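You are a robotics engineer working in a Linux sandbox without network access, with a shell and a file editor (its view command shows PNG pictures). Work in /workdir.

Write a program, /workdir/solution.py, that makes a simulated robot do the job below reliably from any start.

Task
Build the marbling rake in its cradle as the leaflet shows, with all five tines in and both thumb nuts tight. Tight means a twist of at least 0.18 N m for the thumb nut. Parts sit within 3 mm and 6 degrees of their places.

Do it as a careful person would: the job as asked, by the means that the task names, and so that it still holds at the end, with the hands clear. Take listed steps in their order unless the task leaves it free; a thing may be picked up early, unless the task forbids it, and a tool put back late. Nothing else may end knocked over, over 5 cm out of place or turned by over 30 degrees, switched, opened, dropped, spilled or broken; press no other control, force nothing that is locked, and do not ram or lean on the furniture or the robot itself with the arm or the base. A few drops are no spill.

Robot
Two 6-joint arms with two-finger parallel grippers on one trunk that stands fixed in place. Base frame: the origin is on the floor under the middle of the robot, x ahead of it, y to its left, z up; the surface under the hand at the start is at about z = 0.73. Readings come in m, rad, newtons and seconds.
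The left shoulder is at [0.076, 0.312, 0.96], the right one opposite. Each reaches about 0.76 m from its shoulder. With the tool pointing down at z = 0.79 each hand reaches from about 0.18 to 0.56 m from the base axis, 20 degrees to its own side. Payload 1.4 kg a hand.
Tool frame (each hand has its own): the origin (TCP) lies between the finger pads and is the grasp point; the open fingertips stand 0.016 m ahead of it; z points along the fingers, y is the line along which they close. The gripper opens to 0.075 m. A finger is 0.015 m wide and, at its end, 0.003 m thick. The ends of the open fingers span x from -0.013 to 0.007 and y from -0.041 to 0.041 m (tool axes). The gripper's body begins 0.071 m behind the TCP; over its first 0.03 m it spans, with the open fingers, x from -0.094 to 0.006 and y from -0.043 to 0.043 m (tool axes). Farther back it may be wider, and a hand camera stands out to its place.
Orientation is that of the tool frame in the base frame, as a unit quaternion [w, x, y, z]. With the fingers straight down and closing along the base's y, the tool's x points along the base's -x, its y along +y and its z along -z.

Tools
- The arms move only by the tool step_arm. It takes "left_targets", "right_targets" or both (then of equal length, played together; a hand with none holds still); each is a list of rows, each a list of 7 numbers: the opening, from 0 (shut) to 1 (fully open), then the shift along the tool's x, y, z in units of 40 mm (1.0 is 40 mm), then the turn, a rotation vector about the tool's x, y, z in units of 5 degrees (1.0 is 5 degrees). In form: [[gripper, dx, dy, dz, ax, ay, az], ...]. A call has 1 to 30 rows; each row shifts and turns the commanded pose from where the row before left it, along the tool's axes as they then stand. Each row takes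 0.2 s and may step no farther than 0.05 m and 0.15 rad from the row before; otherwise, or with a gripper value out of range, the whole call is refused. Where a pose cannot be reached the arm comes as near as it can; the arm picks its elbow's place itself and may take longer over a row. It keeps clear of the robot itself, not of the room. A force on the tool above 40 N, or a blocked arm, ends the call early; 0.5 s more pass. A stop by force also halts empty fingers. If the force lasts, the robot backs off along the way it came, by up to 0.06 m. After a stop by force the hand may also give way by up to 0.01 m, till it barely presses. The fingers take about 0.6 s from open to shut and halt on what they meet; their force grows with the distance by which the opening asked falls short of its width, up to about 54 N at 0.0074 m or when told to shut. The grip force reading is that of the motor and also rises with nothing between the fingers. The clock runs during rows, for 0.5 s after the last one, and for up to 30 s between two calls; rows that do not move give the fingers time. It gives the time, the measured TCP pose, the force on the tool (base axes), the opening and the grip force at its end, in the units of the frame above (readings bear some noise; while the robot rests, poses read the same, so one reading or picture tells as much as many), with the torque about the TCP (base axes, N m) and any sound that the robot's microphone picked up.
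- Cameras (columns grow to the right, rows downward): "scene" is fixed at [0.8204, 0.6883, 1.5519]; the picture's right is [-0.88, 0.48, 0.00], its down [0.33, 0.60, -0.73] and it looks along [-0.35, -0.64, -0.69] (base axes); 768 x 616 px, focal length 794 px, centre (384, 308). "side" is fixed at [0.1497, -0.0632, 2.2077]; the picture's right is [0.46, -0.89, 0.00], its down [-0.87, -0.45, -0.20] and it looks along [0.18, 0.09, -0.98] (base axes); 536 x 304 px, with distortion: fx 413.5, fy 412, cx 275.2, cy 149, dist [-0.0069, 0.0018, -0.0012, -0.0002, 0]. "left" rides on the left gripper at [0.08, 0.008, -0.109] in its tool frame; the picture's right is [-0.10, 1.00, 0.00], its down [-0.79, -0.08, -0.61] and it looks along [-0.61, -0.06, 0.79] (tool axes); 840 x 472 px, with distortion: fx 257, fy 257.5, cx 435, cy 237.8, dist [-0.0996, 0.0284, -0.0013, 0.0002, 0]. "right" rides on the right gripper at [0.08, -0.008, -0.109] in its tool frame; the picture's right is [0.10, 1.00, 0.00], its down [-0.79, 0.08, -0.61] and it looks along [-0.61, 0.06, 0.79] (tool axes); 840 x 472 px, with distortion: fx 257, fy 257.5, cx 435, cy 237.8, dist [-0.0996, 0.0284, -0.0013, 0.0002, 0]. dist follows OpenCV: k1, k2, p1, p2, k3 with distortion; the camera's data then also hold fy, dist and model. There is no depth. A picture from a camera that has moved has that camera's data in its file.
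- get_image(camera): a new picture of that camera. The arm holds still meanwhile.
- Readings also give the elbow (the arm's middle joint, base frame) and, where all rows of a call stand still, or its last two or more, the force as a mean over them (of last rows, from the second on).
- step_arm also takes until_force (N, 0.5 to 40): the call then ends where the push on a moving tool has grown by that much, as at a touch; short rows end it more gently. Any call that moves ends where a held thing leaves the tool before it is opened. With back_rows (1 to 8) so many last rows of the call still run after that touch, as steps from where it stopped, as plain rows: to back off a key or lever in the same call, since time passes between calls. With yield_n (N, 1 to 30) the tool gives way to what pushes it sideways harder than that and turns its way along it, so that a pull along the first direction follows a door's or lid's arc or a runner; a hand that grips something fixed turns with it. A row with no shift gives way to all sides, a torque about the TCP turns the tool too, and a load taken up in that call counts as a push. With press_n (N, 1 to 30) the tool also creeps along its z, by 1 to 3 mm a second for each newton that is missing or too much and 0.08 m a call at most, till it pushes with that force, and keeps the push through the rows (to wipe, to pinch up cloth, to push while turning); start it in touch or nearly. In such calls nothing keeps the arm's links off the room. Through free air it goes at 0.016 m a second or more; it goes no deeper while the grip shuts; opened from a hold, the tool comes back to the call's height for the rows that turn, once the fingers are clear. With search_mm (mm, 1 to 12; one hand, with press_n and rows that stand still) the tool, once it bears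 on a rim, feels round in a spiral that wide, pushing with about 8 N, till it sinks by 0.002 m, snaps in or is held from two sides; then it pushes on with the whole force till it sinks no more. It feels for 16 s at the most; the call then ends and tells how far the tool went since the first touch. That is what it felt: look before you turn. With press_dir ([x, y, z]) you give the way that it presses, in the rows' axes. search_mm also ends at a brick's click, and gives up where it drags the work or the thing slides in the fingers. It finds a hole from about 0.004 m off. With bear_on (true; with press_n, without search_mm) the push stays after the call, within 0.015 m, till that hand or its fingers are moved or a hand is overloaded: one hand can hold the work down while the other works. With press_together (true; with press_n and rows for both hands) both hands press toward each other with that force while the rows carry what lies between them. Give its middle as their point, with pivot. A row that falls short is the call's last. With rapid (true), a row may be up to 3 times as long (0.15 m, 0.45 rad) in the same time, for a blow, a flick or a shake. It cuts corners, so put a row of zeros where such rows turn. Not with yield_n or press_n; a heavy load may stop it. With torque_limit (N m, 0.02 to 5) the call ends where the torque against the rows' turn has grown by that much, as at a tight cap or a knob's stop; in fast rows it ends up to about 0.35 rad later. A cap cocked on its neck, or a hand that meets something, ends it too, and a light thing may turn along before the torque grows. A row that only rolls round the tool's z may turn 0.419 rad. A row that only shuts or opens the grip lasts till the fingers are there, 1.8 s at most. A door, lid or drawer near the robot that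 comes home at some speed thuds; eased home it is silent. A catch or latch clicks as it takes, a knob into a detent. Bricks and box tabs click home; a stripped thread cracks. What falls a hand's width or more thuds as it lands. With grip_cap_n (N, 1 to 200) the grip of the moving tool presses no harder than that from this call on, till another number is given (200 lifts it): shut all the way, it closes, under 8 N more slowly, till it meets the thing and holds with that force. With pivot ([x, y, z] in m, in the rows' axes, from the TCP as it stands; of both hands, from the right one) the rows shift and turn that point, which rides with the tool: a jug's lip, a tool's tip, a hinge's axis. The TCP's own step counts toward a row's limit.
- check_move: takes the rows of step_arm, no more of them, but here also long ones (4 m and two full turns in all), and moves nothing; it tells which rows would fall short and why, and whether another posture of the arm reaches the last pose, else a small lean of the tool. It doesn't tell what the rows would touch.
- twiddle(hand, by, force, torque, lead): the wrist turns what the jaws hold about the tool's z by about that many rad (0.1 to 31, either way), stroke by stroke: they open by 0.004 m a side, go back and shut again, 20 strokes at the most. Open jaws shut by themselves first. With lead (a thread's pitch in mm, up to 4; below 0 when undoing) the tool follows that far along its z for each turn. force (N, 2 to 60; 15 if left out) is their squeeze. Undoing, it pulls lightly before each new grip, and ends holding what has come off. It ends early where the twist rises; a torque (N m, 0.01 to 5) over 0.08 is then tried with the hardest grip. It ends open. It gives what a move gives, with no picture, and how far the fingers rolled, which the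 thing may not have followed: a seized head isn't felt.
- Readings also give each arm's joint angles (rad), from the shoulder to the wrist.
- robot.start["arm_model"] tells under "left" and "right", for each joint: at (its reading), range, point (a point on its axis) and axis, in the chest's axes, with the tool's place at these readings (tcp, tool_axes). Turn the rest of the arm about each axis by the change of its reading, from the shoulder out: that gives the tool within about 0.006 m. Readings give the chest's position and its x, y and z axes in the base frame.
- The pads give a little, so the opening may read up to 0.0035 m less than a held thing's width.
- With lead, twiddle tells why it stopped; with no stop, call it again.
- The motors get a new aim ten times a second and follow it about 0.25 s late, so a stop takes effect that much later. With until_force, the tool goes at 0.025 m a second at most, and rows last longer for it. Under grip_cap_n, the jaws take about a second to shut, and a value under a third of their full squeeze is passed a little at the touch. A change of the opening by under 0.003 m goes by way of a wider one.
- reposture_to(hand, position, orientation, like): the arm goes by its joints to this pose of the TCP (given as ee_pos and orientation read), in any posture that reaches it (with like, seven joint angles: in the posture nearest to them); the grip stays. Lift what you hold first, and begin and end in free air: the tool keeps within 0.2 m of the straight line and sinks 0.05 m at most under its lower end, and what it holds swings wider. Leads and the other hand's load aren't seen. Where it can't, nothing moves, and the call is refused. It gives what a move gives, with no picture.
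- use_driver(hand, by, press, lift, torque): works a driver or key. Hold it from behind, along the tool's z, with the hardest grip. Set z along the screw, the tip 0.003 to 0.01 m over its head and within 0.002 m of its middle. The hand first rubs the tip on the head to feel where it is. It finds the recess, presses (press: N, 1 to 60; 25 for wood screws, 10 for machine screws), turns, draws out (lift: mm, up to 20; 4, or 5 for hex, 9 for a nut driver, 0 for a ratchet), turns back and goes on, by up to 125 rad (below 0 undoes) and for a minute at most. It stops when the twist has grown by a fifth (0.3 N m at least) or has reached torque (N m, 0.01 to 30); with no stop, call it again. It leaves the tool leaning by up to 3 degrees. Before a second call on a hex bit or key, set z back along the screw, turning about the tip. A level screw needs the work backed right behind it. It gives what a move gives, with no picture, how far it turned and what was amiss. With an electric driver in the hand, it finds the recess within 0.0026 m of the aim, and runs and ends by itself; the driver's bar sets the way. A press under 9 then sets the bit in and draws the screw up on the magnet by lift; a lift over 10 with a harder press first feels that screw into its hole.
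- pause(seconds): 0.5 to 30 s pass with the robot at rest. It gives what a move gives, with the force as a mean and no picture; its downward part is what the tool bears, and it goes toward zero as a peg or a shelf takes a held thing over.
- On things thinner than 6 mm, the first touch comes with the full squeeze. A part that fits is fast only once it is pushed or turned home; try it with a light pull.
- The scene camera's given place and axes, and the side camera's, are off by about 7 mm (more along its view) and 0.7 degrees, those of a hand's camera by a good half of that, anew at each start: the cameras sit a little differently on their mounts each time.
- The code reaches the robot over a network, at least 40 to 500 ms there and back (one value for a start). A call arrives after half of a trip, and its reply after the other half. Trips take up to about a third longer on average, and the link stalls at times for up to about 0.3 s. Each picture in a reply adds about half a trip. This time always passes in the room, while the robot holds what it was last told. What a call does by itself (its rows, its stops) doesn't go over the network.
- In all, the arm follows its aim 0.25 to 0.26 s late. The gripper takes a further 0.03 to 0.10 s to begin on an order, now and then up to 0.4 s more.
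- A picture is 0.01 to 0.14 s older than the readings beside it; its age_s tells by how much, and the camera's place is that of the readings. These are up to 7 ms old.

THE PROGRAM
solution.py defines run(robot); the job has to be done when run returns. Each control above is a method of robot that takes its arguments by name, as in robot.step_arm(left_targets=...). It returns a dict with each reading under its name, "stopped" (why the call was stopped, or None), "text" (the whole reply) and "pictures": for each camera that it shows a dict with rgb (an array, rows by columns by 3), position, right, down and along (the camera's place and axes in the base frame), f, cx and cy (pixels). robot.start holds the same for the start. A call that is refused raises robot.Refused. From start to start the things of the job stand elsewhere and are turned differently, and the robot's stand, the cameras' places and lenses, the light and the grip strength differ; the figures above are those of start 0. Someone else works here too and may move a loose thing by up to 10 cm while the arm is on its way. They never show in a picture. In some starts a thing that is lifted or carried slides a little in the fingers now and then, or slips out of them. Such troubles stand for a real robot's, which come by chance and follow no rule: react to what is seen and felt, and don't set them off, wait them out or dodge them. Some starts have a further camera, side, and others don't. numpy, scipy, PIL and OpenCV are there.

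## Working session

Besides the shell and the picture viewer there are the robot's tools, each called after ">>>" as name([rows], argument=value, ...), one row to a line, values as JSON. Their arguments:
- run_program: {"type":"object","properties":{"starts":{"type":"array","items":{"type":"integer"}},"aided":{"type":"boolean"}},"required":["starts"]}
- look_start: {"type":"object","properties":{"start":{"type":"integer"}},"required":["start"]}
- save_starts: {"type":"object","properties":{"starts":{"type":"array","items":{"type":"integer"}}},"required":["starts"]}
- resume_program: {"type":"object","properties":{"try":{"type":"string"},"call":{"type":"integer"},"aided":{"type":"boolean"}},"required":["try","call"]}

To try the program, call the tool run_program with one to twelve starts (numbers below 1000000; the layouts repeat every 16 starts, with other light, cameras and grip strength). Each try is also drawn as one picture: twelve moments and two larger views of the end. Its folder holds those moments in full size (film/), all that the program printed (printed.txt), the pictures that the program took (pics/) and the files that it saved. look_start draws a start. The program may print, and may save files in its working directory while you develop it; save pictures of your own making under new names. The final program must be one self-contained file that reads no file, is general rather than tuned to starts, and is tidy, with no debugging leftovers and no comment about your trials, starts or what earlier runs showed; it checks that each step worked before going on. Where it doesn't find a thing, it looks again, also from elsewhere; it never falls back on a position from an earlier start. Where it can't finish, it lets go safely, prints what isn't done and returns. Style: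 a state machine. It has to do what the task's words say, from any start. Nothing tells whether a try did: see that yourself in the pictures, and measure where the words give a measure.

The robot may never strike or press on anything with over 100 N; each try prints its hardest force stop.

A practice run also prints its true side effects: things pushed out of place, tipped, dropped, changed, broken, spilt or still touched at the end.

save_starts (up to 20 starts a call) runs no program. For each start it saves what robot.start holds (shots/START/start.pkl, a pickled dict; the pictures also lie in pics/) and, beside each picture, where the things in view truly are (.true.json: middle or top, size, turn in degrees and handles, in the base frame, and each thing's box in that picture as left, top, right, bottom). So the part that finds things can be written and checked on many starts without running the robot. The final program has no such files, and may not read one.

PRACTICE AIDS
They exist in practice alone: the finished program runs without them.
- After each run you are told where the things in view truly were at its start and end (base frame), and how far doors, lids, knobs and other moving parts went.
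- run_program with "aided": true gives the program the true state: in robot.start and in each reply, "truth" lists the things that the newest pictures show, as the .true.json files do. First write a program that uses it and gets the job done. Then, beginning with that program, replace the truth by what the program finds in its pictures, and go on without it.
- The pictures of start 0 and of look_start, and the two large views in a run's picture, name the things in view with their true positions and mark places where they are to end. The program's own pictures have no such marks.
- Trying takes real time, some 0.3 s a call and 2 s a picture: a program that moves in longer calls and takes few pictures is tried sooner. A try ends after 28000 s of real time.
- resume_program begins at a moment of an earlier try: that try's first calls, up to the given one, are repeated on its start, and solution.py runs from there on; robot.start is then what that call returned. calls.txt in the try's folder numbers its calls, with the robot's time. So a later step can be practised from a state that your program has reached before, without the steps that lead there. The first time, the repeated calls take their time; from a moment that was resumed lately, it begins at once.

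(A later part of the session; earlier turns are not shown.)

```bash
cd /workdir && cat src/e_grips.py src/f_work.py
```

```text
# ---------------------------------------------------------------- choosing grips

# Spots on the finger pads, the best first.
PAD = FINGERTIP - (3.5 * MM, 0, 3 * MM)
PAD_END = FINGERTIP - (5.5 * MM, 0, 1.5 * MM)
PAD_EDGE = FINGERTIP - (2 * MM, 0, 3 * MM)
SPARE_OPENING = 0.012
REGRASP_WORTH = 0.5


def grip_pose(centre, yaw, lean, side=0.0, pad=PAD):
    """The tool's pose that has a spot of the pads on either side of the centre; side tips the closing line."""
    axes = turn(UP * yaw) @ turn([side, 0, 0]) @ tool_axes(0, lean)
    return pose_of(centre - axes @ pad, axes)


def holds(centre, yaw, width, leans, worth=1.0, skews=(0,), sides=(0,), pads=(PAD,), step=5):
    """Rows of (grip, width, whether it serves to fit the part, worth), from angles in degrees.

    Only square grips of full worth serve to fit a part; with the others it is brought to a better place.
    """
    for lean, skew, side, pad in itertools.product(range(leans[0], leans[1] + 1, step), skews, sides, pads):
        share = (1.0 if pad is PAD else 0.7) * (1 - 0.15 * abs(abs(wrapped(lean * DEG, np.pi)) - 30 * DEG))
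        share *= np.exp(-(abs(skew) + 1.5 * abs(side)) / 40)
        yield (grip_pose(np.array(centre), (yaw + skew) * DEG, lean * DEG, side * DEG, pad), width,
               worth >= 1 and not skew and not side, worth * share)


def holds_lying(yaw, head, shaft):
    """Further rows for a tine that lies in a tight place: by its head from any side, or by its shaft."""
    for height, width in ((0.007, head), (-0.012, shaft), (-0.024, shaft), (-0.038, shaft)):
        for leans in ((-140, -40), (40, 140)):
            yield from holds((0, 0, height), yaw, width, leans, 0.5, (0,), (-30, -15, 0, 15, 30), (PAD_END,), 10)


class Grips:
    """For a kind of part: the turns that leave it alike, how it may be tipped to lie on the table,
    how far it has to be lifted, and the ways to hold it."""

    def __init__(self, turns, tips, rise, *rows):
        self.turns = np.array([spun(UP * angle) for angle in np.arange(turns) * 2 * np.pi / turns])
        self.tips, self.rise = np.multiply(tips, DEG), rise
        self.poses, self.widths, self.fitting, self.worth = map(np.array, zip(*itertools.chain(*rows)))


GRIPS = {
    "round": Grips(24, [(0, -84, 0)], 0.064,
                   holds((0, 0, 0.008), 0, 0.014, (-70, 70), pads=(PAD, PAD_END)),
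                   holds_lying(0, 0.014, 0.005)),
    "flat": Grips(2, [(0, -84, 0), (84, 0, 0)], 0.064,
                  holds((0, 0, 0.008), 0, 0.016, (-70, 70), pads=(PAD, PAD_END)),
                  holds((0, 0, 0.008), 90, 0.012, (-70, 70), pads=(PAD, PAD_END)),
                  holds_lying(0, 0.016, 0.012),
                  holds_lying(90, 0.012, 0.003)),
    "handle": Grips(2, [(0, 0, 0), (0, 100, 0)], 0.035,
                    holds((0, 0, 0.027), 0, 0.064, (-90, 90), 1.4),
                    holds((0, 0, 0.033), 0, 0.064, (-150, 150)),
                    holds((0, 0, 0.029), 90, 0.014, (-60, 60), 1.1),
                    holds((0, 0, 0.028), 0, 0.064, (25, 60), 0.9, (-10, 0, 10), (-10, 0, 10)),
                    holds((0, 0, 0.035), 0, 0.064, (25, 60), 0.4, (-10, 0, 10), (-10, 0, 10)),
                    *(holds((0, y, 0.038), 90, 0.014, (30, 65), 0.9, (-25, -12, 0, 12, 25), (-10, 0, 10))
                      for y in (-0.02, 0.02)),
                    *(holds((0, y, 0.007), 90, 0.028, (15, 50), 0.6, (-12, 0, 12))
                      for y in (-0.08, -0.05, 0.05, 0.08))),
    "nut": Grips(24, [(0, 0, 0), (0, 90, 0), (0, 180, 0)], 0.035,
                 holds((0, 0, 0.011), 0, 0.029, (-180, 175), pads=(PAD, PAD_END)),
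                 holds((0, 0, 0.012), 0, 0.029, (0, 50), 1.0, (0,), (-19, -14, -8, 8, 14, 19), (PAD, PAD_EDGE))),
}
FINGER_CORNERS = np.vstack([np.vstack(FINGERS[s].pieces[::3]) + (0, s * 0.02, 0) for s in (1, -1)])
BODY_CORNERS = np.vstack([PALM.pieces[0], CAMERA_HOUSING.pieces[1]])


def finger_worth(gap):
    return np.clip(gap / (2.5 * MM) - 0.1, 0, 1)


def body_worth(gap):
    return np.clip(gap / (12 * MM) - 0.25, 0, 1)


def heading_worth(tools):
    """Prefers a hand that points away from the robot."""
    return 1 - 0.04 * abs(heading_of(tools))


def open_worth(arm, tools):
    """For an array of poses: how well the hand keeps clear of the table and the trunk."""
    def least(rows, corners):
        return (rows[..., :3] @ corners.T).min(-1) + rows[..., 3]

    heights, ahead = tools[..., 2, :], inverse(arm.calibration.base)[0] @ tools
    body = np.minimum(least(heights, BODY_CORNERS) - TABLE_Z, least(ahead, BODY_CORNERS) - TRUNK_FRONT - 5 * MM)
    return np.minimum(finger_worth(least(heights, FINGER_CORNERS) - TABLE_Z + 1.5 * MM), body_worth(body))


def reach_worth(arm, tools, *moves):
    """For an array of poses: how well the arm takes them, and those that the moves make of them."""
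    ease = np.min([arm.ease(move @ tools) for move in (np.eye(4), *moves)], axis=0)
    return np.sqrt(ease.clip(0)) * (open_worth(arm, tools) > 0)


def room_worth(tool, opening, obstacles):
    """How well the hand keeps clear of the obstacles: 1 with room to spare, 0 when it may touch."""
    bodies = hand_bodies(tool, min(opening, FULL_OPENING)) + [(CAMERA_HOUSING, tool)]
    worth = body_worth(clearance(bodies[2:], obstacles, 15 * MM))
    fingers = [(shape, shifted(pose, 1.5 * MM * UP)) for shape, pose in bodies[:2]]
    return worth and min(worth, finger_worth(clearance(fingers, obstacles, 2.75 * MM)))


def way_in(tool, opening, obstacles):
    """How well the open hand keeps clear on its best way to a pose, and the direction from which it comes."""
    best, there = (0.0, UP), room_worth(tool, opening, obstacles)
    for way in ways_off(tool):
        if best[0] < there:
            worth = min(there, *(room_worth(shifted(tool, far * way), opening, obstacles) for far in APPROACH))
            best = max(best, (worth, way), key=lambda choice: choice[0])
    return best


def lying(shape, axes, spot):
    """The pose in which a shape with these axes lies on the table, with its middle over a spot."""
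    lowest = (np.vstack(shape.pieces) @ axes[2]).min()
    return pose_of((*(spot - axes[:2] @ (shape.low + shape.high) / 2), TABLE_Z - lowest), axes)


class Pick(typing.NamedTuple):
    """A way to take a part: its worth, the arm, the grip's number and the tool's pose."""

    worth: float
    arm: Arm = None
    number: int = None
    tool: np.ndarray = None


class Route:
    """Rates the ways to bring a part to its seat, if need be by laying it down and taking it anew.

    onward holds what each grip of each arm is worth for the rest of the way, and rest_worths the same
    for each of the poses in which the part could be laid down.
    """

    def __init__(self, place, part, seat):
        self.place, self.part, self.grips = place, part, GRIPS[part.kind]
        grips = self.grips
        self.obstacles, self.seats = place.obstacles(part), seat @ grips.turns
        self.lift = pose_of(UP * grips.rise)
        self.spins = [spun(-UP * angle * DEG, seat[:3, 3]) for angle in (30, 60)] if part.kind == "nut" else []
        self.rests = np.array(list(self.free_rests()))
        tools = np.stack([self.rests, self.rests @ spun(UP * np.pi)])[:, :, None] @ grips.poses
        at_rests = np.array([reach_worth(arm, tools, self.lift) * open_worth(arm, tools) for arm in place.arms])
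        uses = [sum(np.linalg.norm(rest[:2, 3] - spot) < 0.035 for spot in part.laid_at) for rest in self.rests]
        at_rests *= 0.8 ** np.array(uses)[:, None]
        self.onward = np.array([[self.to_seat(arm, pose, width)[0] if fitting else 0.0
                                 for pose, width, fitting in zip(grips.poses, grips.widths, grips.fitting)]
                                for arm in place.arms])
        for _ in range(3):
            self.rest_worths = REGRASP_WORTH * (at_rests * (self.onward * grips.worth)[:, None, None]).max((0, 1, 3))
            self.onward = np.maximum(self.onward, (at_rests * self.rest_worths[:, None]).max((1, 2)))

    def free_rests(self):
        """The poses in which the part can lie on the table with room around it."""
        shape, others = self.part.shape, [(JIG, np.eye(4))] + self.place.things(self.part)
        for spot, tip, yaw in itertools.product(self.place.spots, self.grips.tips, range(0, 360, 30)):
            rest = lying(shape, turn(UP * yaw * DEG) @ turn(tip), spot)
            if clearance([(shape, rest)], others, 0.04) >= 0.04:
                yield rest

    def to_seat(self, arm, grip, width):
        """The worth of a grip for fitting the part, and the part's pose in the seat."""
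        def room(k):
            return min(room_worth(move @ tools[k], width + 0.006, self.obstacles) for move in (np.eye(4), *self.spins))

        tools = self.seats @ grip
        worth, index = best_of(reach_worth(arm, tools, self.lift, *self.spins) * heading_worth(tools), room)
        return worth, index and self.seats[index]

    def to_rest(self, arm, grip, width):
        """The worth of laying the part down from a grip, and its pose on the table."""
        poses = self.rests @ self.grips.turns[:, None]
        worth, index = best_of(reach_worth(arm, poses @ grip, self.lift) * self.rest_worths,
                               lambda *k: room_worth(poses[k] @ grip, width + SPARE_OPENING, self.obstacles))
        return worth, index and poses[index]

    def pick(self, obstacles):
        """The best way to take the part from where it lies; grips like those already tried count for less."""
        def room(_, spin, number):
            return way_in(tools[spin, number], grips.widths[number] + SPARE_OPENING, obstacles)[0]

        arms, grips = self.place.arms, self.grips
        obstacles = obstacles + [(self.part.shape, self.part.pose)]
        tools = (self.part.pose @ grips.turns)[:, None] @ grips.poses
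        bounds = np.array([reach_worth(arm, tools, self.lift) for arm in arms]) * heading_worth(tools)
        bounds *= (self.onward * grips.worth)[:, None]
        for tried in self.part.tried_grips:
            bounds *= np.where(np.linalg.norm(tools[..., :3, :3] - tried[:3, :3], axis=(-2, -1)) < 0.5, 0.5, 1)
        worth, index = best_of(bounds, room)
        return Pick(worth, arms[index[0]], index[2], tools[index[1:]]) if index else Pick(0.0)


# ---------------------------------------------------------------- taking, laying down and fitting

NUT_ENTRY = 3.2 * MM
SEATS = {"round": [flat_pose(0, y, RAKE_Z) for y in SEAT_YS["round"]],
         "flat": [flat_pose(0, y, RAKE_Z) for y in SEAT_YS["flat"]],
         "handle": [flat_pose(0, 0, BAR_Z)],
         "nut": [flat_pose(0, y, STUD_Z - NUT_ENTRY) for y in STUD_YS]}
# The points of a part that meet the rake first, how far it then still has to go, and how well it must be aimed.
LEADS = {"round": ([(0, 0, -TINE_LENGTH)], TINE_LENGTH, limits(0.8 * MM, 1.8 * MM, 0.025)),
         "flat": ([(0, 0, -TINE_LENGTH)], TINE_LENGTH, limits(0.8 * MM, 1.8 * MM, 0.025)),
         "handle": ([(0, y, 0) for y in STUD_YS], STUD_Z - BAR_Z, limits(0.6 * MM, 1.5 * MM, (0.01, 0.025, 0.005))),
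         "nut": ([(0, 0, 0)], NUT_ENTRY, limits(0.6 * MM, 1.5 * MM, 0.025))}
# A picture tells distance least well, so the aim is varied along the line of sight from one try to the next (mm).
TINE_AIMS = (0.6, 1.4, 0.0, 2.2, 0.6, -1.0, 1.4, 0.0)
STUD_AIMS = (0.0, 0.0, 0.6, 0.0, 1.2, -0.6, 0.6, 0.0)


def seat_of(place, part):
    """The number of the seat in which a part is, or None; a nut that may be on a stud counts, lest it be pulled at."""
    if part.pose is None:
        return None
    pose = inverse(place.rake) @ part.pose
    for number, seat in enumerate(SEATS[part.kind]):
        x, y, z = pose[:3, 3] - seat[:3, 3]
        if part.kind == "nut":
            seated = np.hypot(x, y) < 9 * MM and -0.016 < z < 2.5 * MM and tilt_of(pose) < 0.5
        else:
            square = part.kind == "round" or abs(wrapped(yaw_of(pose), np.pi)) < 0.1
            seated = np.hypot(x, y) < 2.5 * MM and abs(z) < 2.5 * MM and tilt_of(pose) < 0.1 and square
        if seated:
            return number
    return None


def pick_up(place, arm, part, tool, width):
    """Closes the fingers on a part, checks the grip and lifts it."""
    grip, opening = inverse(part.pose) @ tool, min(width + SPARE_OPENING, FULL_OPENING)
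    _, way = way_in(tool, opening, place.obstacles())
    near, _, far = APPROACH

    def goal(distance=0.0):
        return shifted(part.pose @ grip, distance * way)

    arm.set_grip(opening)
    place.travel(arm, goal(far))
    view = place.look(arm)
    for other in place.lying_parts():
        if other is part or other.kind not in SEAT_YS and np.linalg.norm(other.pose[:3, 3] - tool[:3, 3]) < 0.16:
            place.confirm(other, view)
    if part.support < 0.7 and place.review(part, view):
        raise Setback(f"the {part.name} lies otherwise than it seemed")
    arm.settle(goal(far), FINGERTIP, limits(2.5 * MM, 6 * MM, 0.04))
    arm.glide(goal(near), 0.012)
    place.align(arm, lambda: goal(near), FINGERTIP, limits(1.6 * MM, 3 * MM, 0.03), 2, part)
    arm.glide(goal(MM), 0.008)
    place.align(arm, goal, FINGERTIP, limits(1.2 * MM, 1.2 * MM, 0.025), 2, part)
    if seat_of(place, part) is not None:
        raise Setback(f"the {part.name} is in its place already")
    if not arm.grasp(width):
        arm.set_grip(opening)
        raise part.lost("did not come between the fingers")
    place.measure(part, place.look(arm), spread_in(tool, (1.5 * MM, 3 * MM, 1.5 * MM), 0.03))
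    arm.held, part.in_hand, part.width = part, inverse(arm.tool) @ part.pose, arm.opening + PAD_GIVE
    place.withdraw(arm, 0.035 if part.kind == "nut" else 0.064)
    measure_grip(place, arm)


def measure_grip(place, arm):
    """Measures how a part has come to lie in the hand: as it was taken, or turned square by the pads."""
    part, view = arm.held, place.look(arm)
    if part.support >= 0.75:
        return
    tool, pinch = arm.tool, carry(arm.tool, PAD)
    closing = part.pose[:3, :3].T @ tool[:3, 1]
    face = (closing if part.kind in ("round", "nut") else np.round(closing)) * (1, 1, 0)
    face = part.pose[:3, :3] @ face / max(np.linalg.norm(face), 0.1)
    square = spun(np.cross(face, tool[:3, 1]), pinch) @ part.pose
    fit = max((place.fit(part, view, spread(2 * MM, 0.09), pinch, start).solve(0.8, 3, SLIDE_BLURS)
               for start in (part.pose, square)), key=lambda fit: fit.support)
    if fit.support > part.support + 0.1:
        part.pose, part.in_hand, part.support = fit.pose, inverse(tool) @ fit.pose, fit.support


def put_down(place, arm, rest):
    """Sets the held part on the table, to be taken anew."""
    part = arm.held

    def goal(height):
        return shifted(rest, height * UP) @ inverse(part.in_hand)

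    place.travel(arm, goal(0.03))
    place.look(arm)
    arm.glide(goal(7 * MM), 0.01)
    place.align(arm, lambda: goal(6 * MM), part.in_hand[:3, 3], limits(5 * MM, 3 * MM, 0.03), 2)
    arm.glide(goal(-4 * MM), 0.004, free=False)
    place.look(arm)
    place.let_go(arm, SPARE_OPENING)
    part.pose = lying(part.shape, rest[:3, :3], carry(part.pose, (part.shape.low + part.shape.high) / 2)[:2])
    part.stays_reachable, part.tried_grips = True, []
    part.laid_at.append(rest[:2, 3])
    place.confirm(part, place.look(arm))


def set_aside(place, arm):
    """Puts what the hand holds on a free spot of the table, however it lies in the fingers."""
    part, obstacles, choices = arm.held, place.obstacles(), []
    corners = carry(part.in_hand, np.vstack(part.shape.pieces))
    for spot, yaw, lean in itertools.product(place.spots, range(-90, 91, 30), range(-15, 61, 15)):
        axes = tool_axes(yaw * DEG, lean * DEG)
        lowest = (corners @ axes[2]).min()
        height = TABLE_Z - min(lowest, (FINGER_CORNERS @ axes[2]).min() - 3 * MM)
        tool = pose_of((*spot, height), axes)
        if reach_worth(arm, tool, pose_of(0.05 * UP)) > 0.5:
            room = clearance(arm.bodies_at(shifted(tool, 0.025 * UP)), obstacles)
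            choices.append((room - (height + lowest - TABLE_Z) - 0.003 * abs(yaw * DEG), tool))
    if not choices:
        raise Setback(f"there is no place to put the {part.name} down")
    _, tool = max(choices, key=lambda choice: choice[0])
    place.travel(arm, shifted(tool, 0.05 * UP))
    with contextlib.suppress(Interrupted):
        arm.play(arm.aims_along(arm.line(tool, 0.005)), until_force=15)
    part.forget()
    place.let_go(arm, 2 * SPARE_OPENING)


def bring_to_seat(place, arm, seat):
    """Feels the held part into its seat: aims it, lets it down, and tries again if it has landed beside it."""
    part = arm.held
    leads, entry, tolerance = LEADS[part.kind]
    ahead = turn(UP * heading_of(seat @ inverse(part.in_hand))) @ (1, 0, 0)
    sight = part.in_hand[:3, 3] - arm.calibration.mount[:3, 3]
    sight /= np.linalg.norm(sight)
    aims = TINE_AIMS if part.kind in SEAT_YS else STUD_AIMS
    short, farther = aims[0], MM if part.kind == "nut" else 0.0

    def in_hand():
        return shifted(part.in_hand, farther * sight)

    def goal(height):
        return place.rake @ shifted(seat, (entry + height) * UP - short * MM * ahead) @ inverse(in_hand())

    def heights():
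        return (carry(arm.tool @ in_hand(), leads) - carry(place.rake @ seat, leads))[:, 2] - entry

    def let_down(height, step):
        arm.glide(goal(height), step, carry(part.in_hand, np.mean(leads, axis=0)), free=False)
        place.look(arm)
        return heights()

    place.travel(arm, goal(0.016))
    place.look(arm)
    for short in aims:
        if not reach_worth(arm, goal(-entry)) or not room_worth(goal(-entry), part.width + 4 * MM, place.obstacles()):
            raise Setback(f"the {part.name} has slid too far in the fingers")
        point = carry(part.in_hand, np.mean(leads, axis=0))
        arm.glide(goal(4.5 * MM), 0.006, point)
        place.align(arm, lambda: goal(3.3 * MM), point, tolerance, 3 if part.kind in SEAT_YS else 4)
        if let_down(-7 * MM, 0.003).min() < -1.6 * MM:
            if part.kind == "nut":
                return
            if let_down(-0.015, 0.004).max() < -6 * MM:
                let_down(-entry - 2.5 * MM, 0.007)
                return
        if part.kind == "nut":
            # The height at which a nut lands on the stud tells its distance from the camera better than a picture.
            farther = np.clip(farther + 0.8 * heights()[0] / max(-arm.tool[2, :3] @ sight, 0.35), -MM, 4.5 * MM)
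        arm.glide(shifted(arm.tool, (0.009 - heights().min()) * UP), 0.006, free=False)
        place.look(arm)
    raise Setback(f"the {part.name} does not go into its place")


# ---------------------------------------------------------------- turning the nuts

PITCH = 1.25 * MM
NUT_OPENING = 0.038
# Torque readings include the joints' friction, so they have to be well above the 0.18 N m that makes a nut tight.
TIGHT_READINGS, HOLDING_READING = (0.6, 0.8), 0.33


def arc(arm, start, axis, angle, drop=0.0, step=0.13):
    """Joint angles that turn the tool from a pose about an upright axis, a little lower by drop."""
    path, near = [], arm.joints
    for share in np.linspace(0, 1, int(abs(angle) / step) + 2)[1:]:
        near = arm.joints_for(displaced(start, np.r_[0, 0, -drop, UP * angle * share], axis), near)
        if near is None:
            raise Setback(f"the {arm.side} arm cannot follow the nut round")
        path.append(near)
    return path


def gap_under(nut):
    return nut.pose[2, 3] - nut.floor


class Spanner:
    """Turns a nut on its stud with a leaning hand, which swings about the stud stroke by stroke.

    A stroke down runs from the heading first through the angle sweep; across is the heading for measuring.
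    """

    def __init__(self, place, nut):
        self.place, self.nut, self.stud = place, nut, STUD_YS[int(nut.pose[1, 3] < 0)]
        headings, plans = np.arange(130, -131, -10) * DEG, []
        centre, obstacles = np.array([0, self.stud, BAR_Z + 0.020]), place.obstacles(nut)
        for lean in np.arange(20, 51, 5) * DEG:
            tools = np.array([grip_pose(centre, heading, lean) for heading in headings])
            room = np.array([room_worth(tool, NUT_OPENING, obstacles) > 0.6 for tool in tools])
            for arm in place.arms:
                good = room & (reach_worth(arm, tools, pose_of(0.035 * UP)) > 0.8)
                for number, first in enumerate(headings):
                    count = np.argmin(np.r_[good[number:number + 14], False])
                    middle = first - 5 * DEG * (count - 1)
                    plans.append((count - abs(lean - 30 * DEG) * 8 - abs(middle) * 0.5, count, arm, lean, first))
        _, count, self.arm, self.lean, self.first = max(plans, key=lambda plan: plan[0])
        if count < 7:
            raise Setback("no hand has room to turn a thumb nut")
        self.sweep = (count - 3) * 10 * DEG
        self.across = np.clip(0, self.first - self.sweep, self.first)

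    def pose(self, heading, rise=0.0):
        return grip_pose(carry(self.nut.pose, (0, 0, 0.0115 + rise)), heading, self.lean)

    def swing(self, heading):
        """Swings the open hand round the nut."""
        angle, axis = wrapped(heading - heading_of(self.arm.tool)), self.nut.pose[:3, 3]
        self.arm.follow(arc(self.arm, spun(-angle * UP, axis) @ self.pose(heading), axis, angle))

    def gauge(self):
        """Measures the nut's height against the rake head, in a picture taken across it."""
        place, nut = self.place, self.nut
        view = place.look(self.arm)
        nut.pose = place.rake @ flat_pose(0, self.stud, nut.pose[2, 3])
        fit = place.fit(nut, view, spread((0.05 * MM, 0.05 * MM, MM), 0.002)).refine(3)
        if fit.support > 0.55:
            nut.pose = shifted(nut.pose, fit.twist[2] * (0.6 if abs(fit.twist[2]) < 0.3 * MM else 1) * UP)
        else:
            place.confirm(nut, view, spread((0.5 * MM, 0.5 * MM, 2 * MM), 0.003))
        if seat_of(place, nut) is None:
            raise nut.lost("is not on its stud")

    def come(self):
        """Brings the open fingers round the nut."""
        self.arm.set_grip(NUT_OPENING)
        self.place.travel(self.arm, self.pose(self.across, 0.025))
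        self.gauge()
        self.arm.settle(self.pose(self.across, 0.025), FINGERTIP, limits(1.8 * MM, 4 * MM, 0.03), 2)
        self.arm.glide(self.pose(self.across), 0.008)
        self.gauge()

    def stroke(self, angle):
        """Grips the nut, turns it by up to the angle (below zero: down) and opens again."""
        arm, nut, axis = self.arm, self.nut, self.nut.pose[:3, 3]
        heading = self.first - max(angle, 0)
        self.swing(heading)
        arm.settle(self.pose(heading), FINGERTIP, limits(1.5 * MM, 1.5 * MM, 0.03), 2)
        if not arm.grasp(2 * NUT_RADIUS):
            raise Setback("a thumb nut on its stud did not come between the fingers")
        start, options = arm.tool, {"torque_limit": 0.25} if angle < 0 else {}
        path = arc(arm, start, axis, angle, 2 * MM if angle < 0 else 0.5 * MM, 0.07 if gap_under(nut) < MM else 0.13)
        try:
            arm.play(arm.aims_along(path), **options)
        except Interrupted:
            if "torque" not in (arm.reply["stopped"] or ""):
                raise
            self.tighten()
        nut.pose = shifted(nut.pose, PITCH * twist_between(start, arm.tool)[5] / (2 * np.pi) * UP)
        arm.set_grip(NUT_OPENING)

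    def torques(self, step, span):
        """Turns the gripped nut step by step through the span, and gives the torque against each step."""
        arm, start = self.arm, self.arm.tool
        for angle in np.sign(step) * np.arange(abs(step), span, abs(step)):
            arm.play(arm.aims_along(arc(arm, start, self.nut.pose[:3, 3], angle, MM)[-1:] * 2))
            yield -np.sign(step) * arm.reply[arm.side + "_torque"][2]

    def cinch(self, reading):
        """Turns on till the torque has risen to the reading; False if the hand's swing comes to its end first."""
        span = wrapped(heading_of(self.arm.tool) - self.first + self.sweep + 15 * DEG)
        return any(torque > reading for torque in self.torques(-3 * DEG, span))

    def resists(self):
        """Whether the nut holds against a short turn back, as one that has only jammed does not."""
        strong = (torque for torque in self.torques(1.5 * DEG, 10 * DEG) if torque > HOLDING_READING)
        return len(list(itertools.islice(strong, 2))) == 2

    def tighten(self):
        """Tightens the nut, tries whether it holds, and tightens it again."""
        for reading in TIGHT_READINGS:
            if not self.cinch(reading):
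                return
            if self.resists():
                self.nut.tight = self.cinch(TIGHT_READINGS[0])
                return
        self.nut.jammed = self.cinch(TIGHT_READINGS[0])

    def turn_to(self, gap):
        """Turns the nut up or down till this gap is left under it, or till it is tight or jams."""
        nut = self.nut
        self.come()
        way = np.sign(gap - gap_under(nut))
        for count in range(int(14 * 2 * np.pi / self.sweep)):
            angle = min(self.sweep, way * (gap - gap_under(nut)) / PITCH * 2 * np.pi)
            if angle < 0.15 or nut.tight or nut.jammed:
                break
            self.stroke(way * angle)
            if count % 4 == 3 or count % 2 and 0.6 * MM < gap_under(nut) < 2 * MM:
                self.swing(self.across)
                self.gauge()
        else:
            raise Setback("a thumb nut turns without end")
        self.swing(self.across)
        self.place.withdraw(self.arm, 0.025)
```

```bash
cd /workdir && cat src/g_job.py && cat exp/dev.py
```

```text
# ---------------------------------------------------------------- the state machine

class State(enum.Enum):
    FIND_JIG = enum.auto()
    CALIBRATE = enum.auto()
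    SEEK = enum.auto()
    CHOOSE = enum.auto()
    TAKE = enum.auto()
    CARRY = enum.auto()
    LAY_DOWN = enum.auto()
    FIT = enum.auto()
    SCREW = enum.auto()
    SLACKEN = enum.auto()
    INSPECT = enum.auto()
    RECOVER = enum.auto()
    FINISH = enum.auto()


class Job:
    """Each state is a method that does one step, checks it and names the next state; a setback leads to RECOVER."""

    ORDER = ("round", "flat", "handle", "nut")
    FIXED_CAMERAS = ("scene", "side")
    MOST_SETBACKS, MOST_STEPS, MOST_INSPECTIONS = 20, 250, 3
    WAITING_GAP, NUT_LEAD = 0.4 * MM, 0.12 * MM

    def __init__(self, robot):
        self.robot, self.place, self.views = robot, None, []
        self.failures = (Setback, robot.Refused, ValueError, cv2.error)
        self.setbacks = self.retries = self.inspections = 0
        self.part = self.route = self.pick = self.target = None
        self.to_table = False

    def run(self):
        steps = {State.FIND_JIG: self.find_jig, State.CALIBRATE: self.calibrate, State.SEEK: self.seek,
                 State.CHOOSE: self.choose, State.TAKE: self.take, State.CARRY: self.carry,
                 State.LAY_DOWN: self.lay_down, State.FIT: self.fit, State.SCREW: self.screw,
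                 State.SLACKEN: self.slacken, State.INSPECT: self.inspect, State.RECOVER: self.recover}
        state = State.FIND_JIG
        for _ in range(self.MOST_STEPS):
            try:
                state = steps[state]()
            except self.failures as failure:
                print(f"Setback: {failure}")
                self.setbacks += 1
                state = State.RECOVER if self.setbacks < self.MOST_SETBACKS else State.FINISH
            if state is State.FINISH:
                break
        self.finish()

    # ---- what is done and what is next

    def parts_of(self, *kinds):
        return [part for part in self.place.parts if part.kind in kinds]

    def is_seated(self, part):
        return seat_of(self.place, part) is not None

    def open_steps(self):
        """(part, seat) for the leaflet's first step that is not done; a step that is built over counts as done."""
        for number, kind in enumerate(self.ORDER):
            loose = [part for part in self.parts_of(kind) if not self.is_seated(part)]
            if loose and not any(map(self.is_seated, self.parts_of(*self.ORDER[max(number + 1, 2):]))):
                taken = [seat_of(self.place, part) for part in self.parts_of(kind)]
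                free = [seat for k, seat in enumerate(SEATS[kind]) if k not in taken]
                return list(zip(sorted(loose, key=lambda part: -part.pose[1, 3]), free))
        return []

    def nut_to_move(self):
        """The route and pick for a nut that is better moved now than once the rake is built up, or None."""
        place = self.place
        built = [(SHAPES[kind], seat) for kind in self.ORDER[:3] for seat in SEATS[kind]]
        for nut in self.parts_of("nut"):
            if not nut.stays_reachable and not self.is_seated(nut):
                route = Route(place, nut, SEATS["nut"][int(nut.pose[1, 3] < 0)])
                later = route.pick(place.obstacles(*place.parts) + built)
                nut.stays_reachable = later.worth > 0.3
                if not nut.stays_reachable and (now := route.pick(place.obstacles(nut))).worth > 1.3 * later.worth:
                    return route, now
        return None

    def faults(self):
        """What is not done."""
        if self.place is None:
            return ["nothing is built"]
        return ([f"a {part.name} is not in its place" for part in self.place.parts if not self.is_seated(part)]
                + ["a thumb nut is not tight" for nut in self.parts_of("nut") if not nut.tight])

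    # ---- the states

    def find_jig(self):
        """Finds the jig with the cameras in the room or, failing that, with those on the hands."""
        for names, slack in ((self.FIXED_CAMERAS, 0.015), (self.FIXED_CAMERAS, 0.03), (("left", "right"), 0.06)):
            views = {name: View(self.robot.get_image(camera=name)["pictures"][name])
                     for name in names if name in self.robot.start["pictures"]}
            jigs = {name: jig for name, view in views.items() if (jig := locate_jig(view, slack)) is not None}
            if jigs:
                x, y, yaw = np.mean([(*carry(jig, JIG_MIDDLE)[:2], yaw_of(jig)) for jig in jigs.values()], axis=0)
                cameras = {name: inverse(jigs[name]) @ views[name].pose for name in self.FIXED_CAMERAS if name in jigs}
                self.place = Workplace(self.robot, flat_pose(x, y, 0, yaw), cameras)
                return State.CALIBRATE
        raise Setback("the cradle is nowhere to be seen")

    def calibrate(self):
        """Places both arms against the jig; the pictures also serve to find the loose parts."""
        self.views = self.views or self.place.fixed_views()
        for arm in self.place.arms:
            if not arm.calibrated:
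                self.views += self.place.calibrate(arm)
        return State.SEEK

    def seek(self):
        """Finds every part whose place is not known."""
        missing = [part for part in self.place.parts if part.pose is None]
        if missing and not self.views:
            for arm in self.place.arms:
                self.place.park(arm)
            self.views = self.place.fixed_views()
        views, self.views = self.views, []
        for part in missing:
            self.place.find(part, views)
        return State.CHOOSE

    def choose(self):
        """Picks the next part and the grip for it, in the leaflet's order."""
        steps = self.open_steps()
        if not steps:
            return State.SCREW
        early = None if steps[0][0].kind == "nut" else self.nut_to_move()
        self.to_table, choices = bool(early), [early] if early else []
        for part, seat in [] if early else steps:
            route = Route(self.place, part, seat)
            choices.append((route, route.pick(self.place.obstacles(part))))
            if choices[-1][1].worth >= 0.5:
                break
        self.route, self.pick = max(choices, key=lambda choice: choice[1].worth)
        self.part = self.route.part
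        if not self.pick.worth:
            raise self.part.lost("lies where no hand can take it")
        return State.TAKE

    def take(self):
        """Takes the chosen part with the chosen grip."""
        pick, grips = self.pick, self.route.grips
        self.retries = 0
        self.to_table |= not grips.fitting[pick.number]
        self.part.tried_grips.append(pick.tool)
        pick_up(self.place, pick.arm, self.part, pick.tool, grips.widths[pick.number])
        return State.CARRY

    def carry(self):
        """Decides from how the part lies in the hand whether it can go to its seat or has to be taken anew."""
        hold = self.pick.arm, inverse(self.part.in_hand), self.part.width
        seat_worth, seat = (0.0, None) if self.to_table else self.route.to_seat(*hold)
        rest_worth, rest = self.route.to_rest(*hold)
        if seat_worth > 0.6 * rest_worth:
            self.target = seat
            return State.FIT
        if not rest_worth:
            raise Setback(f"the {self.part.name} can be neither fitted nor laid down as it is held")
        self.target = rest
        return State.LAY_DOWN

    def lay_down(self):
        """Lays the part where it is easier to take."""
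        put_down(self.place, self.pick.arm, self.target)
        return State.CHOOSE

    def fit(self):
        """Puts the part in its seat (a nut with a first turn), lets go and checks that it stays there."""
        place, arm, part = self.place, self.pick.arm, self.part
        bring_to_seat(place, arm, self.target)
        if part.kind == "nut":
            arm.follow(arc(arm, arm.tool, (place.rake @ self.target)[:3, 3], -60 * DEG, 4 * MM), free=False)
        place.let_go(arm, 6.5 * MM if part.kind in SEAT_YS else 0.011)
        part.pose = place.rake @ self.target
        view = place.look(arm)
        rocking = (0.015, 0.015, 0.004) if part.kind == "handle" else 0.004
        place.confirm(part, view, spread((0.4 * MM, 0.4 * MM, 1.5 * MM), rocking))
        if not self.is_seated(part):
            raise part.lost("has not gone home")
        tines = self.parts_of(*SEAT_YS)
        if part in tines and all(map(self.is_seated, tines)):
            # The handle bar will hide the tines, so they are all checked now.
            for tine in tines:
                place.confirm(tine, view)
        return State.CHOOSE

    def screw(self):
        """Lets the nuts down by turns: one that ran far ahead would lever the bar up and jam the other."""
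        nut, other = sorted(self.parts_of("nut"), key=lambda nut: (nut.tight or nut.jammed, -gap_under(nut)))
        if nut.tight or nut.jammed:
            return State.INSPECT if nut.tight and other.tight else State.SLACKEN
        if other.tight or other.jammed:
            gap = -np.inf
        elif gap_under(other) > 2 * self.WAITING_GAP:
            gap = self.WAITING_GAP
        else:
            gap = min(gap_under(other), self.WAITING_GAP) - self.NUT_LEAD
        Spanner(self.place, nut).turn_to(gap)
        return State.SCREW

    def slacken(self):
        """Backs both nuts off the bar, so that the one that jammed can go first."""
        for nut in sorted(self.parts_of("nut"), key=lambda nut: nut.jammed):
            nut.floor -= self.NUT_LEAD * nut.jammed
            nut.tight = nut.jammed = False
            Spanner(self.place, nut).turn_to(max(gap_under(nut), 0) + 0.9 * MM)
        raise Setback("a thumb nut jammed without getting tight")

    def inspect(self):
        """Looks at the finished rake from two places, and checks that the bar and the nuts are down."""
        place, views = self.place, []
        points = box((-0.018,), np.linspace(-0.09, 0.09, 7), (RAKE_Z + 0.007, BAR_Z + 0.02))
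        for _ in range(2):
            view = place.look_at(points, views)
            if view and view.placed:
                views.append(view)
        for part in self.parts_of("handle", "nut"):
            supports = [place.measure(part, view, spread(0.7 * MM, 0.005)) for view in views]
            if max((support for support in supports if support is not None), default=1) < 0.4:
                part.forget()
            elif part.kind == "nut" and gap_under(part) > 2 * MM:
                part.tight, part.jammed = False, True
        self.inspections += 1
        return State.SEEK if self.faults() and self.inspections < self.MOST_INSPECTIONS else State.FINISH

    def recover(self):
        """Frees the hands; a part that is still held is tried again or put aside, and one that is gone is sought."""
        place = self.place
        if place is None:
            return State.FIND_JIG
        for arm in place.arms:
            part = arm.held
            if part:
                arm.set_grip(0)
                if arm.opening < MM:
                    part.forget()
                elif not self.is_seated(part):
                    place.withdraw(arm)
                    place.look(arm)
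                    self.retries += 1
                    if arm.holds(part.width) and self.retries < 3:
                        return State.CARRY
                    set_aside(place, arm)
                    continue
            if arm.grip == 0 or carry(arm.tool, FINGERTIP)[2] < BAR_Z + HANDLE_HEIGHT:
                place.let_go(arm, 0.008 if arm.grip == 0 else 0, 0.05)
        return State.SEEK if all(arm.calibrated for arm in place.arms) else State.CALIBRATE

    def finish(self):
        """Lets go safely, takes the hands away and tells what is not done."""
        for arm in self.place.arms if self.place else ():
            try:
                if arm.held and not self.is_seated(arm.held):
                    self.place.withdraw(arm)
                    set_aside(self.place, arm)
                elif arm.grip == 0:
                    self.place.let_go(arm, 0.008)
                self.place.park(arm)
            except self.failures as failure:
                print(f"The {arm.side} hand is not clear: {failure}")
        faults = self.faults()
        print("Not done: " + "; ".join(faults) if faults else "The rake is built and both thumb nuts are tight.")


def run(robot):
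    Job(robot).run()


# ---- dev only
import pickle, traceback, sys, time as _time, copy
np.set_printoptions(suppress=True, linewidth=250, precision=2)
LOG = {'views': [], 'states': []}
CALLS = []
CALL_LIMIT, TIME_LIMIT, Job.MOST_SETBACKS = 1300, 3900, 9
def keep(tag, view, arm=None, **more):
    ok, enc = cv2.imencode('.png', view.rgb[..., ::-1])
    d = dict(tag=tag, png=enc.tobytes(), pose=view.pose.copy(), focal=view.focal, centre=view.centre, lens=view.lens, doubt=view.doubt,
             placed=view.placed, call=len(CALLS), **more)
    if arm is not None:
        d.update(side=arm.side, tool=arm.tool, opening=arm.opening, joints=arm.joints.copy(), aim=arm.aim.copy(),
                 state=arm.calibration.state.copy(), mount=arm.calibration.mount.copy(),
                 held=None if arm.held is None else (arm.held.kind, arm.held.in_hand.copy()))
    LOG['views'].append(d)
    return len(LOG['views']) - 1
def save():
    pickle.dump(LOG, open('log.pkl', 'wb'))
def mm(x): return np.round(np.asarray(x) * 1000, 1)
def snapshot(job, state):
    W = job.place
    if W is None or state not in ('CHOOSE', 'SCREW', 'INSPECT', 'RECOVER', 'SEEK'): return
    skip = ('chain', 'calibration', 'held', 'robot', 'first_view', 'reply')
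    LOG['states'].append(copy.deepcopy(dict(state=state, calls=len(CALLS), rake=W.rake, base=W.base, cameras=W.fixed_cameras,
        arms=[dict({k: v for k, v in a.__dict__.items() if k not in skip}, reply={k: v for k, v in a.reply.items() if k not in ('pictures', 'truth', 'text')}) for a in W.arms],
        chains=[a.chain.__dict__ for a in W.arms], cals=[{k: v for k, v in a.calibration.__dict__.items() if k != 'chain'} for a in W.arms],
        parts=[{k: v for k, v in p.__dict__.items() if k != 'shape'} for p in W.parts])))
def _state(name):
    f = getattr(Job, name.lower())
    def g(self):
        snapshot(self, name)
        print('==', name, self.part and self.part.name, 'c%d' % len(CALLS), 't%.0f' % (_time.time() - T0))
        if name == 'TAKE':
            t = self.pick.tool
            print('   plan worth=%.2f' % self.pick.worth, self.pick.arm.side, 'g', self.pick.number, 'heading', round(heading_of(t) / DEG), 'lean', round(np.arccos(-t[2, 2]) / DEG), 'side', round(np.arcsin(t[2, 1]) / DEG), 'fitting', self.route.grips.fitting[self.pick.number])
        try:
            return f(self)
        except (ValueError, cv2.error):
            print(traceback.format_exc()); raise
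    setattr(Job, name.lower(), g)
for _s in State: _state(_s.name)
_refine = Fit.refine
def _refine2(self, *a, **k):
    r = _refine(self, *a, **k)
    for v in self.views:
        v.__dict__.setdefault('last', {})[id(self.shape)] = self
    return r
Fit.refine = _refine2
_look = Workplace.look
def _look2(self, arm):
    before = arm.tool
    h = None if arm.held is None else arm.held.in_hand.copy()
    v = _look(self, arm)
    who = sys._getframe(1).f_code.co_name
    k = keep(who, v, arm, parts=[(p.kind, None if p.pose is None else p.pose.copy()) for p in self.parts])
    extra = '' if arm.held is None else 'held %.2f %s at %s' % (arm.held.support, mm(twist_between(h, arm.held.in_hand)), mm(arm.held.pose[:3, 3]))
    print(k, arm.side[0], who, 'c%d' % len(CALLS), '%.2f' % v.last[id(JIG)].support, '' if v.placed else 'UNPLACED', mm(twist_between(before, arm.tool, FINGERTIP)[:3]), extra)
    if who == 'let_down':
        f = sys._getframe(1).f_locals
        print('   down to=%.1f off=%s' % (f['height'] * 1000, mm(f['heights']())))
    return v
Workplace.look = _look2
_fixed = Workplace.fixed_views
def _fixed2(self):
    vs = _fixed(self)
    for v in vs: keep('fixed', v, parts=[(p.kind, None if p.pose is None else p.pose.copy()) for p in self.parts])
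    return vs
Workplace.fixed_views = _fixed2
_measure = Workplace.measure
def _measure2(self, part, view, prior=None):
    before = part.pose.copy()
    r = _measure(self, part, view, prior)
    print('     measure', part.kind, '%.2f/%d' % (part.support, view.last[id(part.shape)].count), mm(twist_between(before, part.pose)), 'at', mm(part.pose[:3, 3]))
    return r
Workplace.measure = _measure2
_exactly = Search.exactly
def _exactly2(self, pose, pictures):
    fit = _exactly(self, pose, pictures)
    print('   exact', self.kind, mm(fit.pose[:3, 3]), 'tilt', round(tilt_of(fit.pose) / DEG), '%.2f/%d' % (fit.support, fit.count), 'n', len(pictures))
    return fit
Search.exactly = _exactly2
_torques = Spanner.torques
def _torques2(self, step, span):
    for t in _torques(self, step, span):
        print('%s%.2f' % ('b' if step > 0 else '', t), end=' ')
        yield t
Spanner.torques = _torques2
_stroke = Spanner.stroke
def _stroke2(self, angle):
    _stroke(self, angle)
    print('   stroke', self.stud, round(angle / DEG), 'gap', mm(gap_under(self.nut)), 'tight' * self.nut.tight, 'jammed' * self.nut.jammed)
Spanner.stroke = _stroke2
class Spy:
    def __init__(self, robot):
        self._r = robot; self.start = robot.start; self.Refused = robot.Refused
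    def __getattr__(self, name):
        f = getattr(self._r, name)
        def g(**kw):
            r = f(**kw)
            CALLS.append(name)
            if r.get('stopped'): print('   STOP', name, r['stopped'])
            if 'out of reach' in r.get('text', ''): print('   SHORT', [l for l in r['text'].split('\n') if 'out of reach' in l])
            if len(CALLS) > CALL_LIMIT or _time.time() - T0 > TIME_LIMIT: raise RuntimeError('dev limit')
            for key in r:
                if 'sound' in key and r[key]: print('   SOUND', r[key])
            return r
        return g
def main(robot):
    Job(robot).run()
def run(robot):
    global T0
    T0 = _time.time()
    out = sys.stdout
    sys.stdout = open('dev.txt', 'w', buffering=1)
    err = ''
    try:
        main(Spy(robot))
    except Exception:
        err = traceback.format_exc()
        print(err)
    sys.stdout.close(); sys.stdout = out
    save()
    print(''.join(l[:150] for l in open('dev.txt') if l.startswith(('Setback', 'Not done', 'The ')) or 'SOUND' in l)[-500:], err[-300:], 'calls', len(CALLS), 'time %.0f' % (_time.time() - T0))
```

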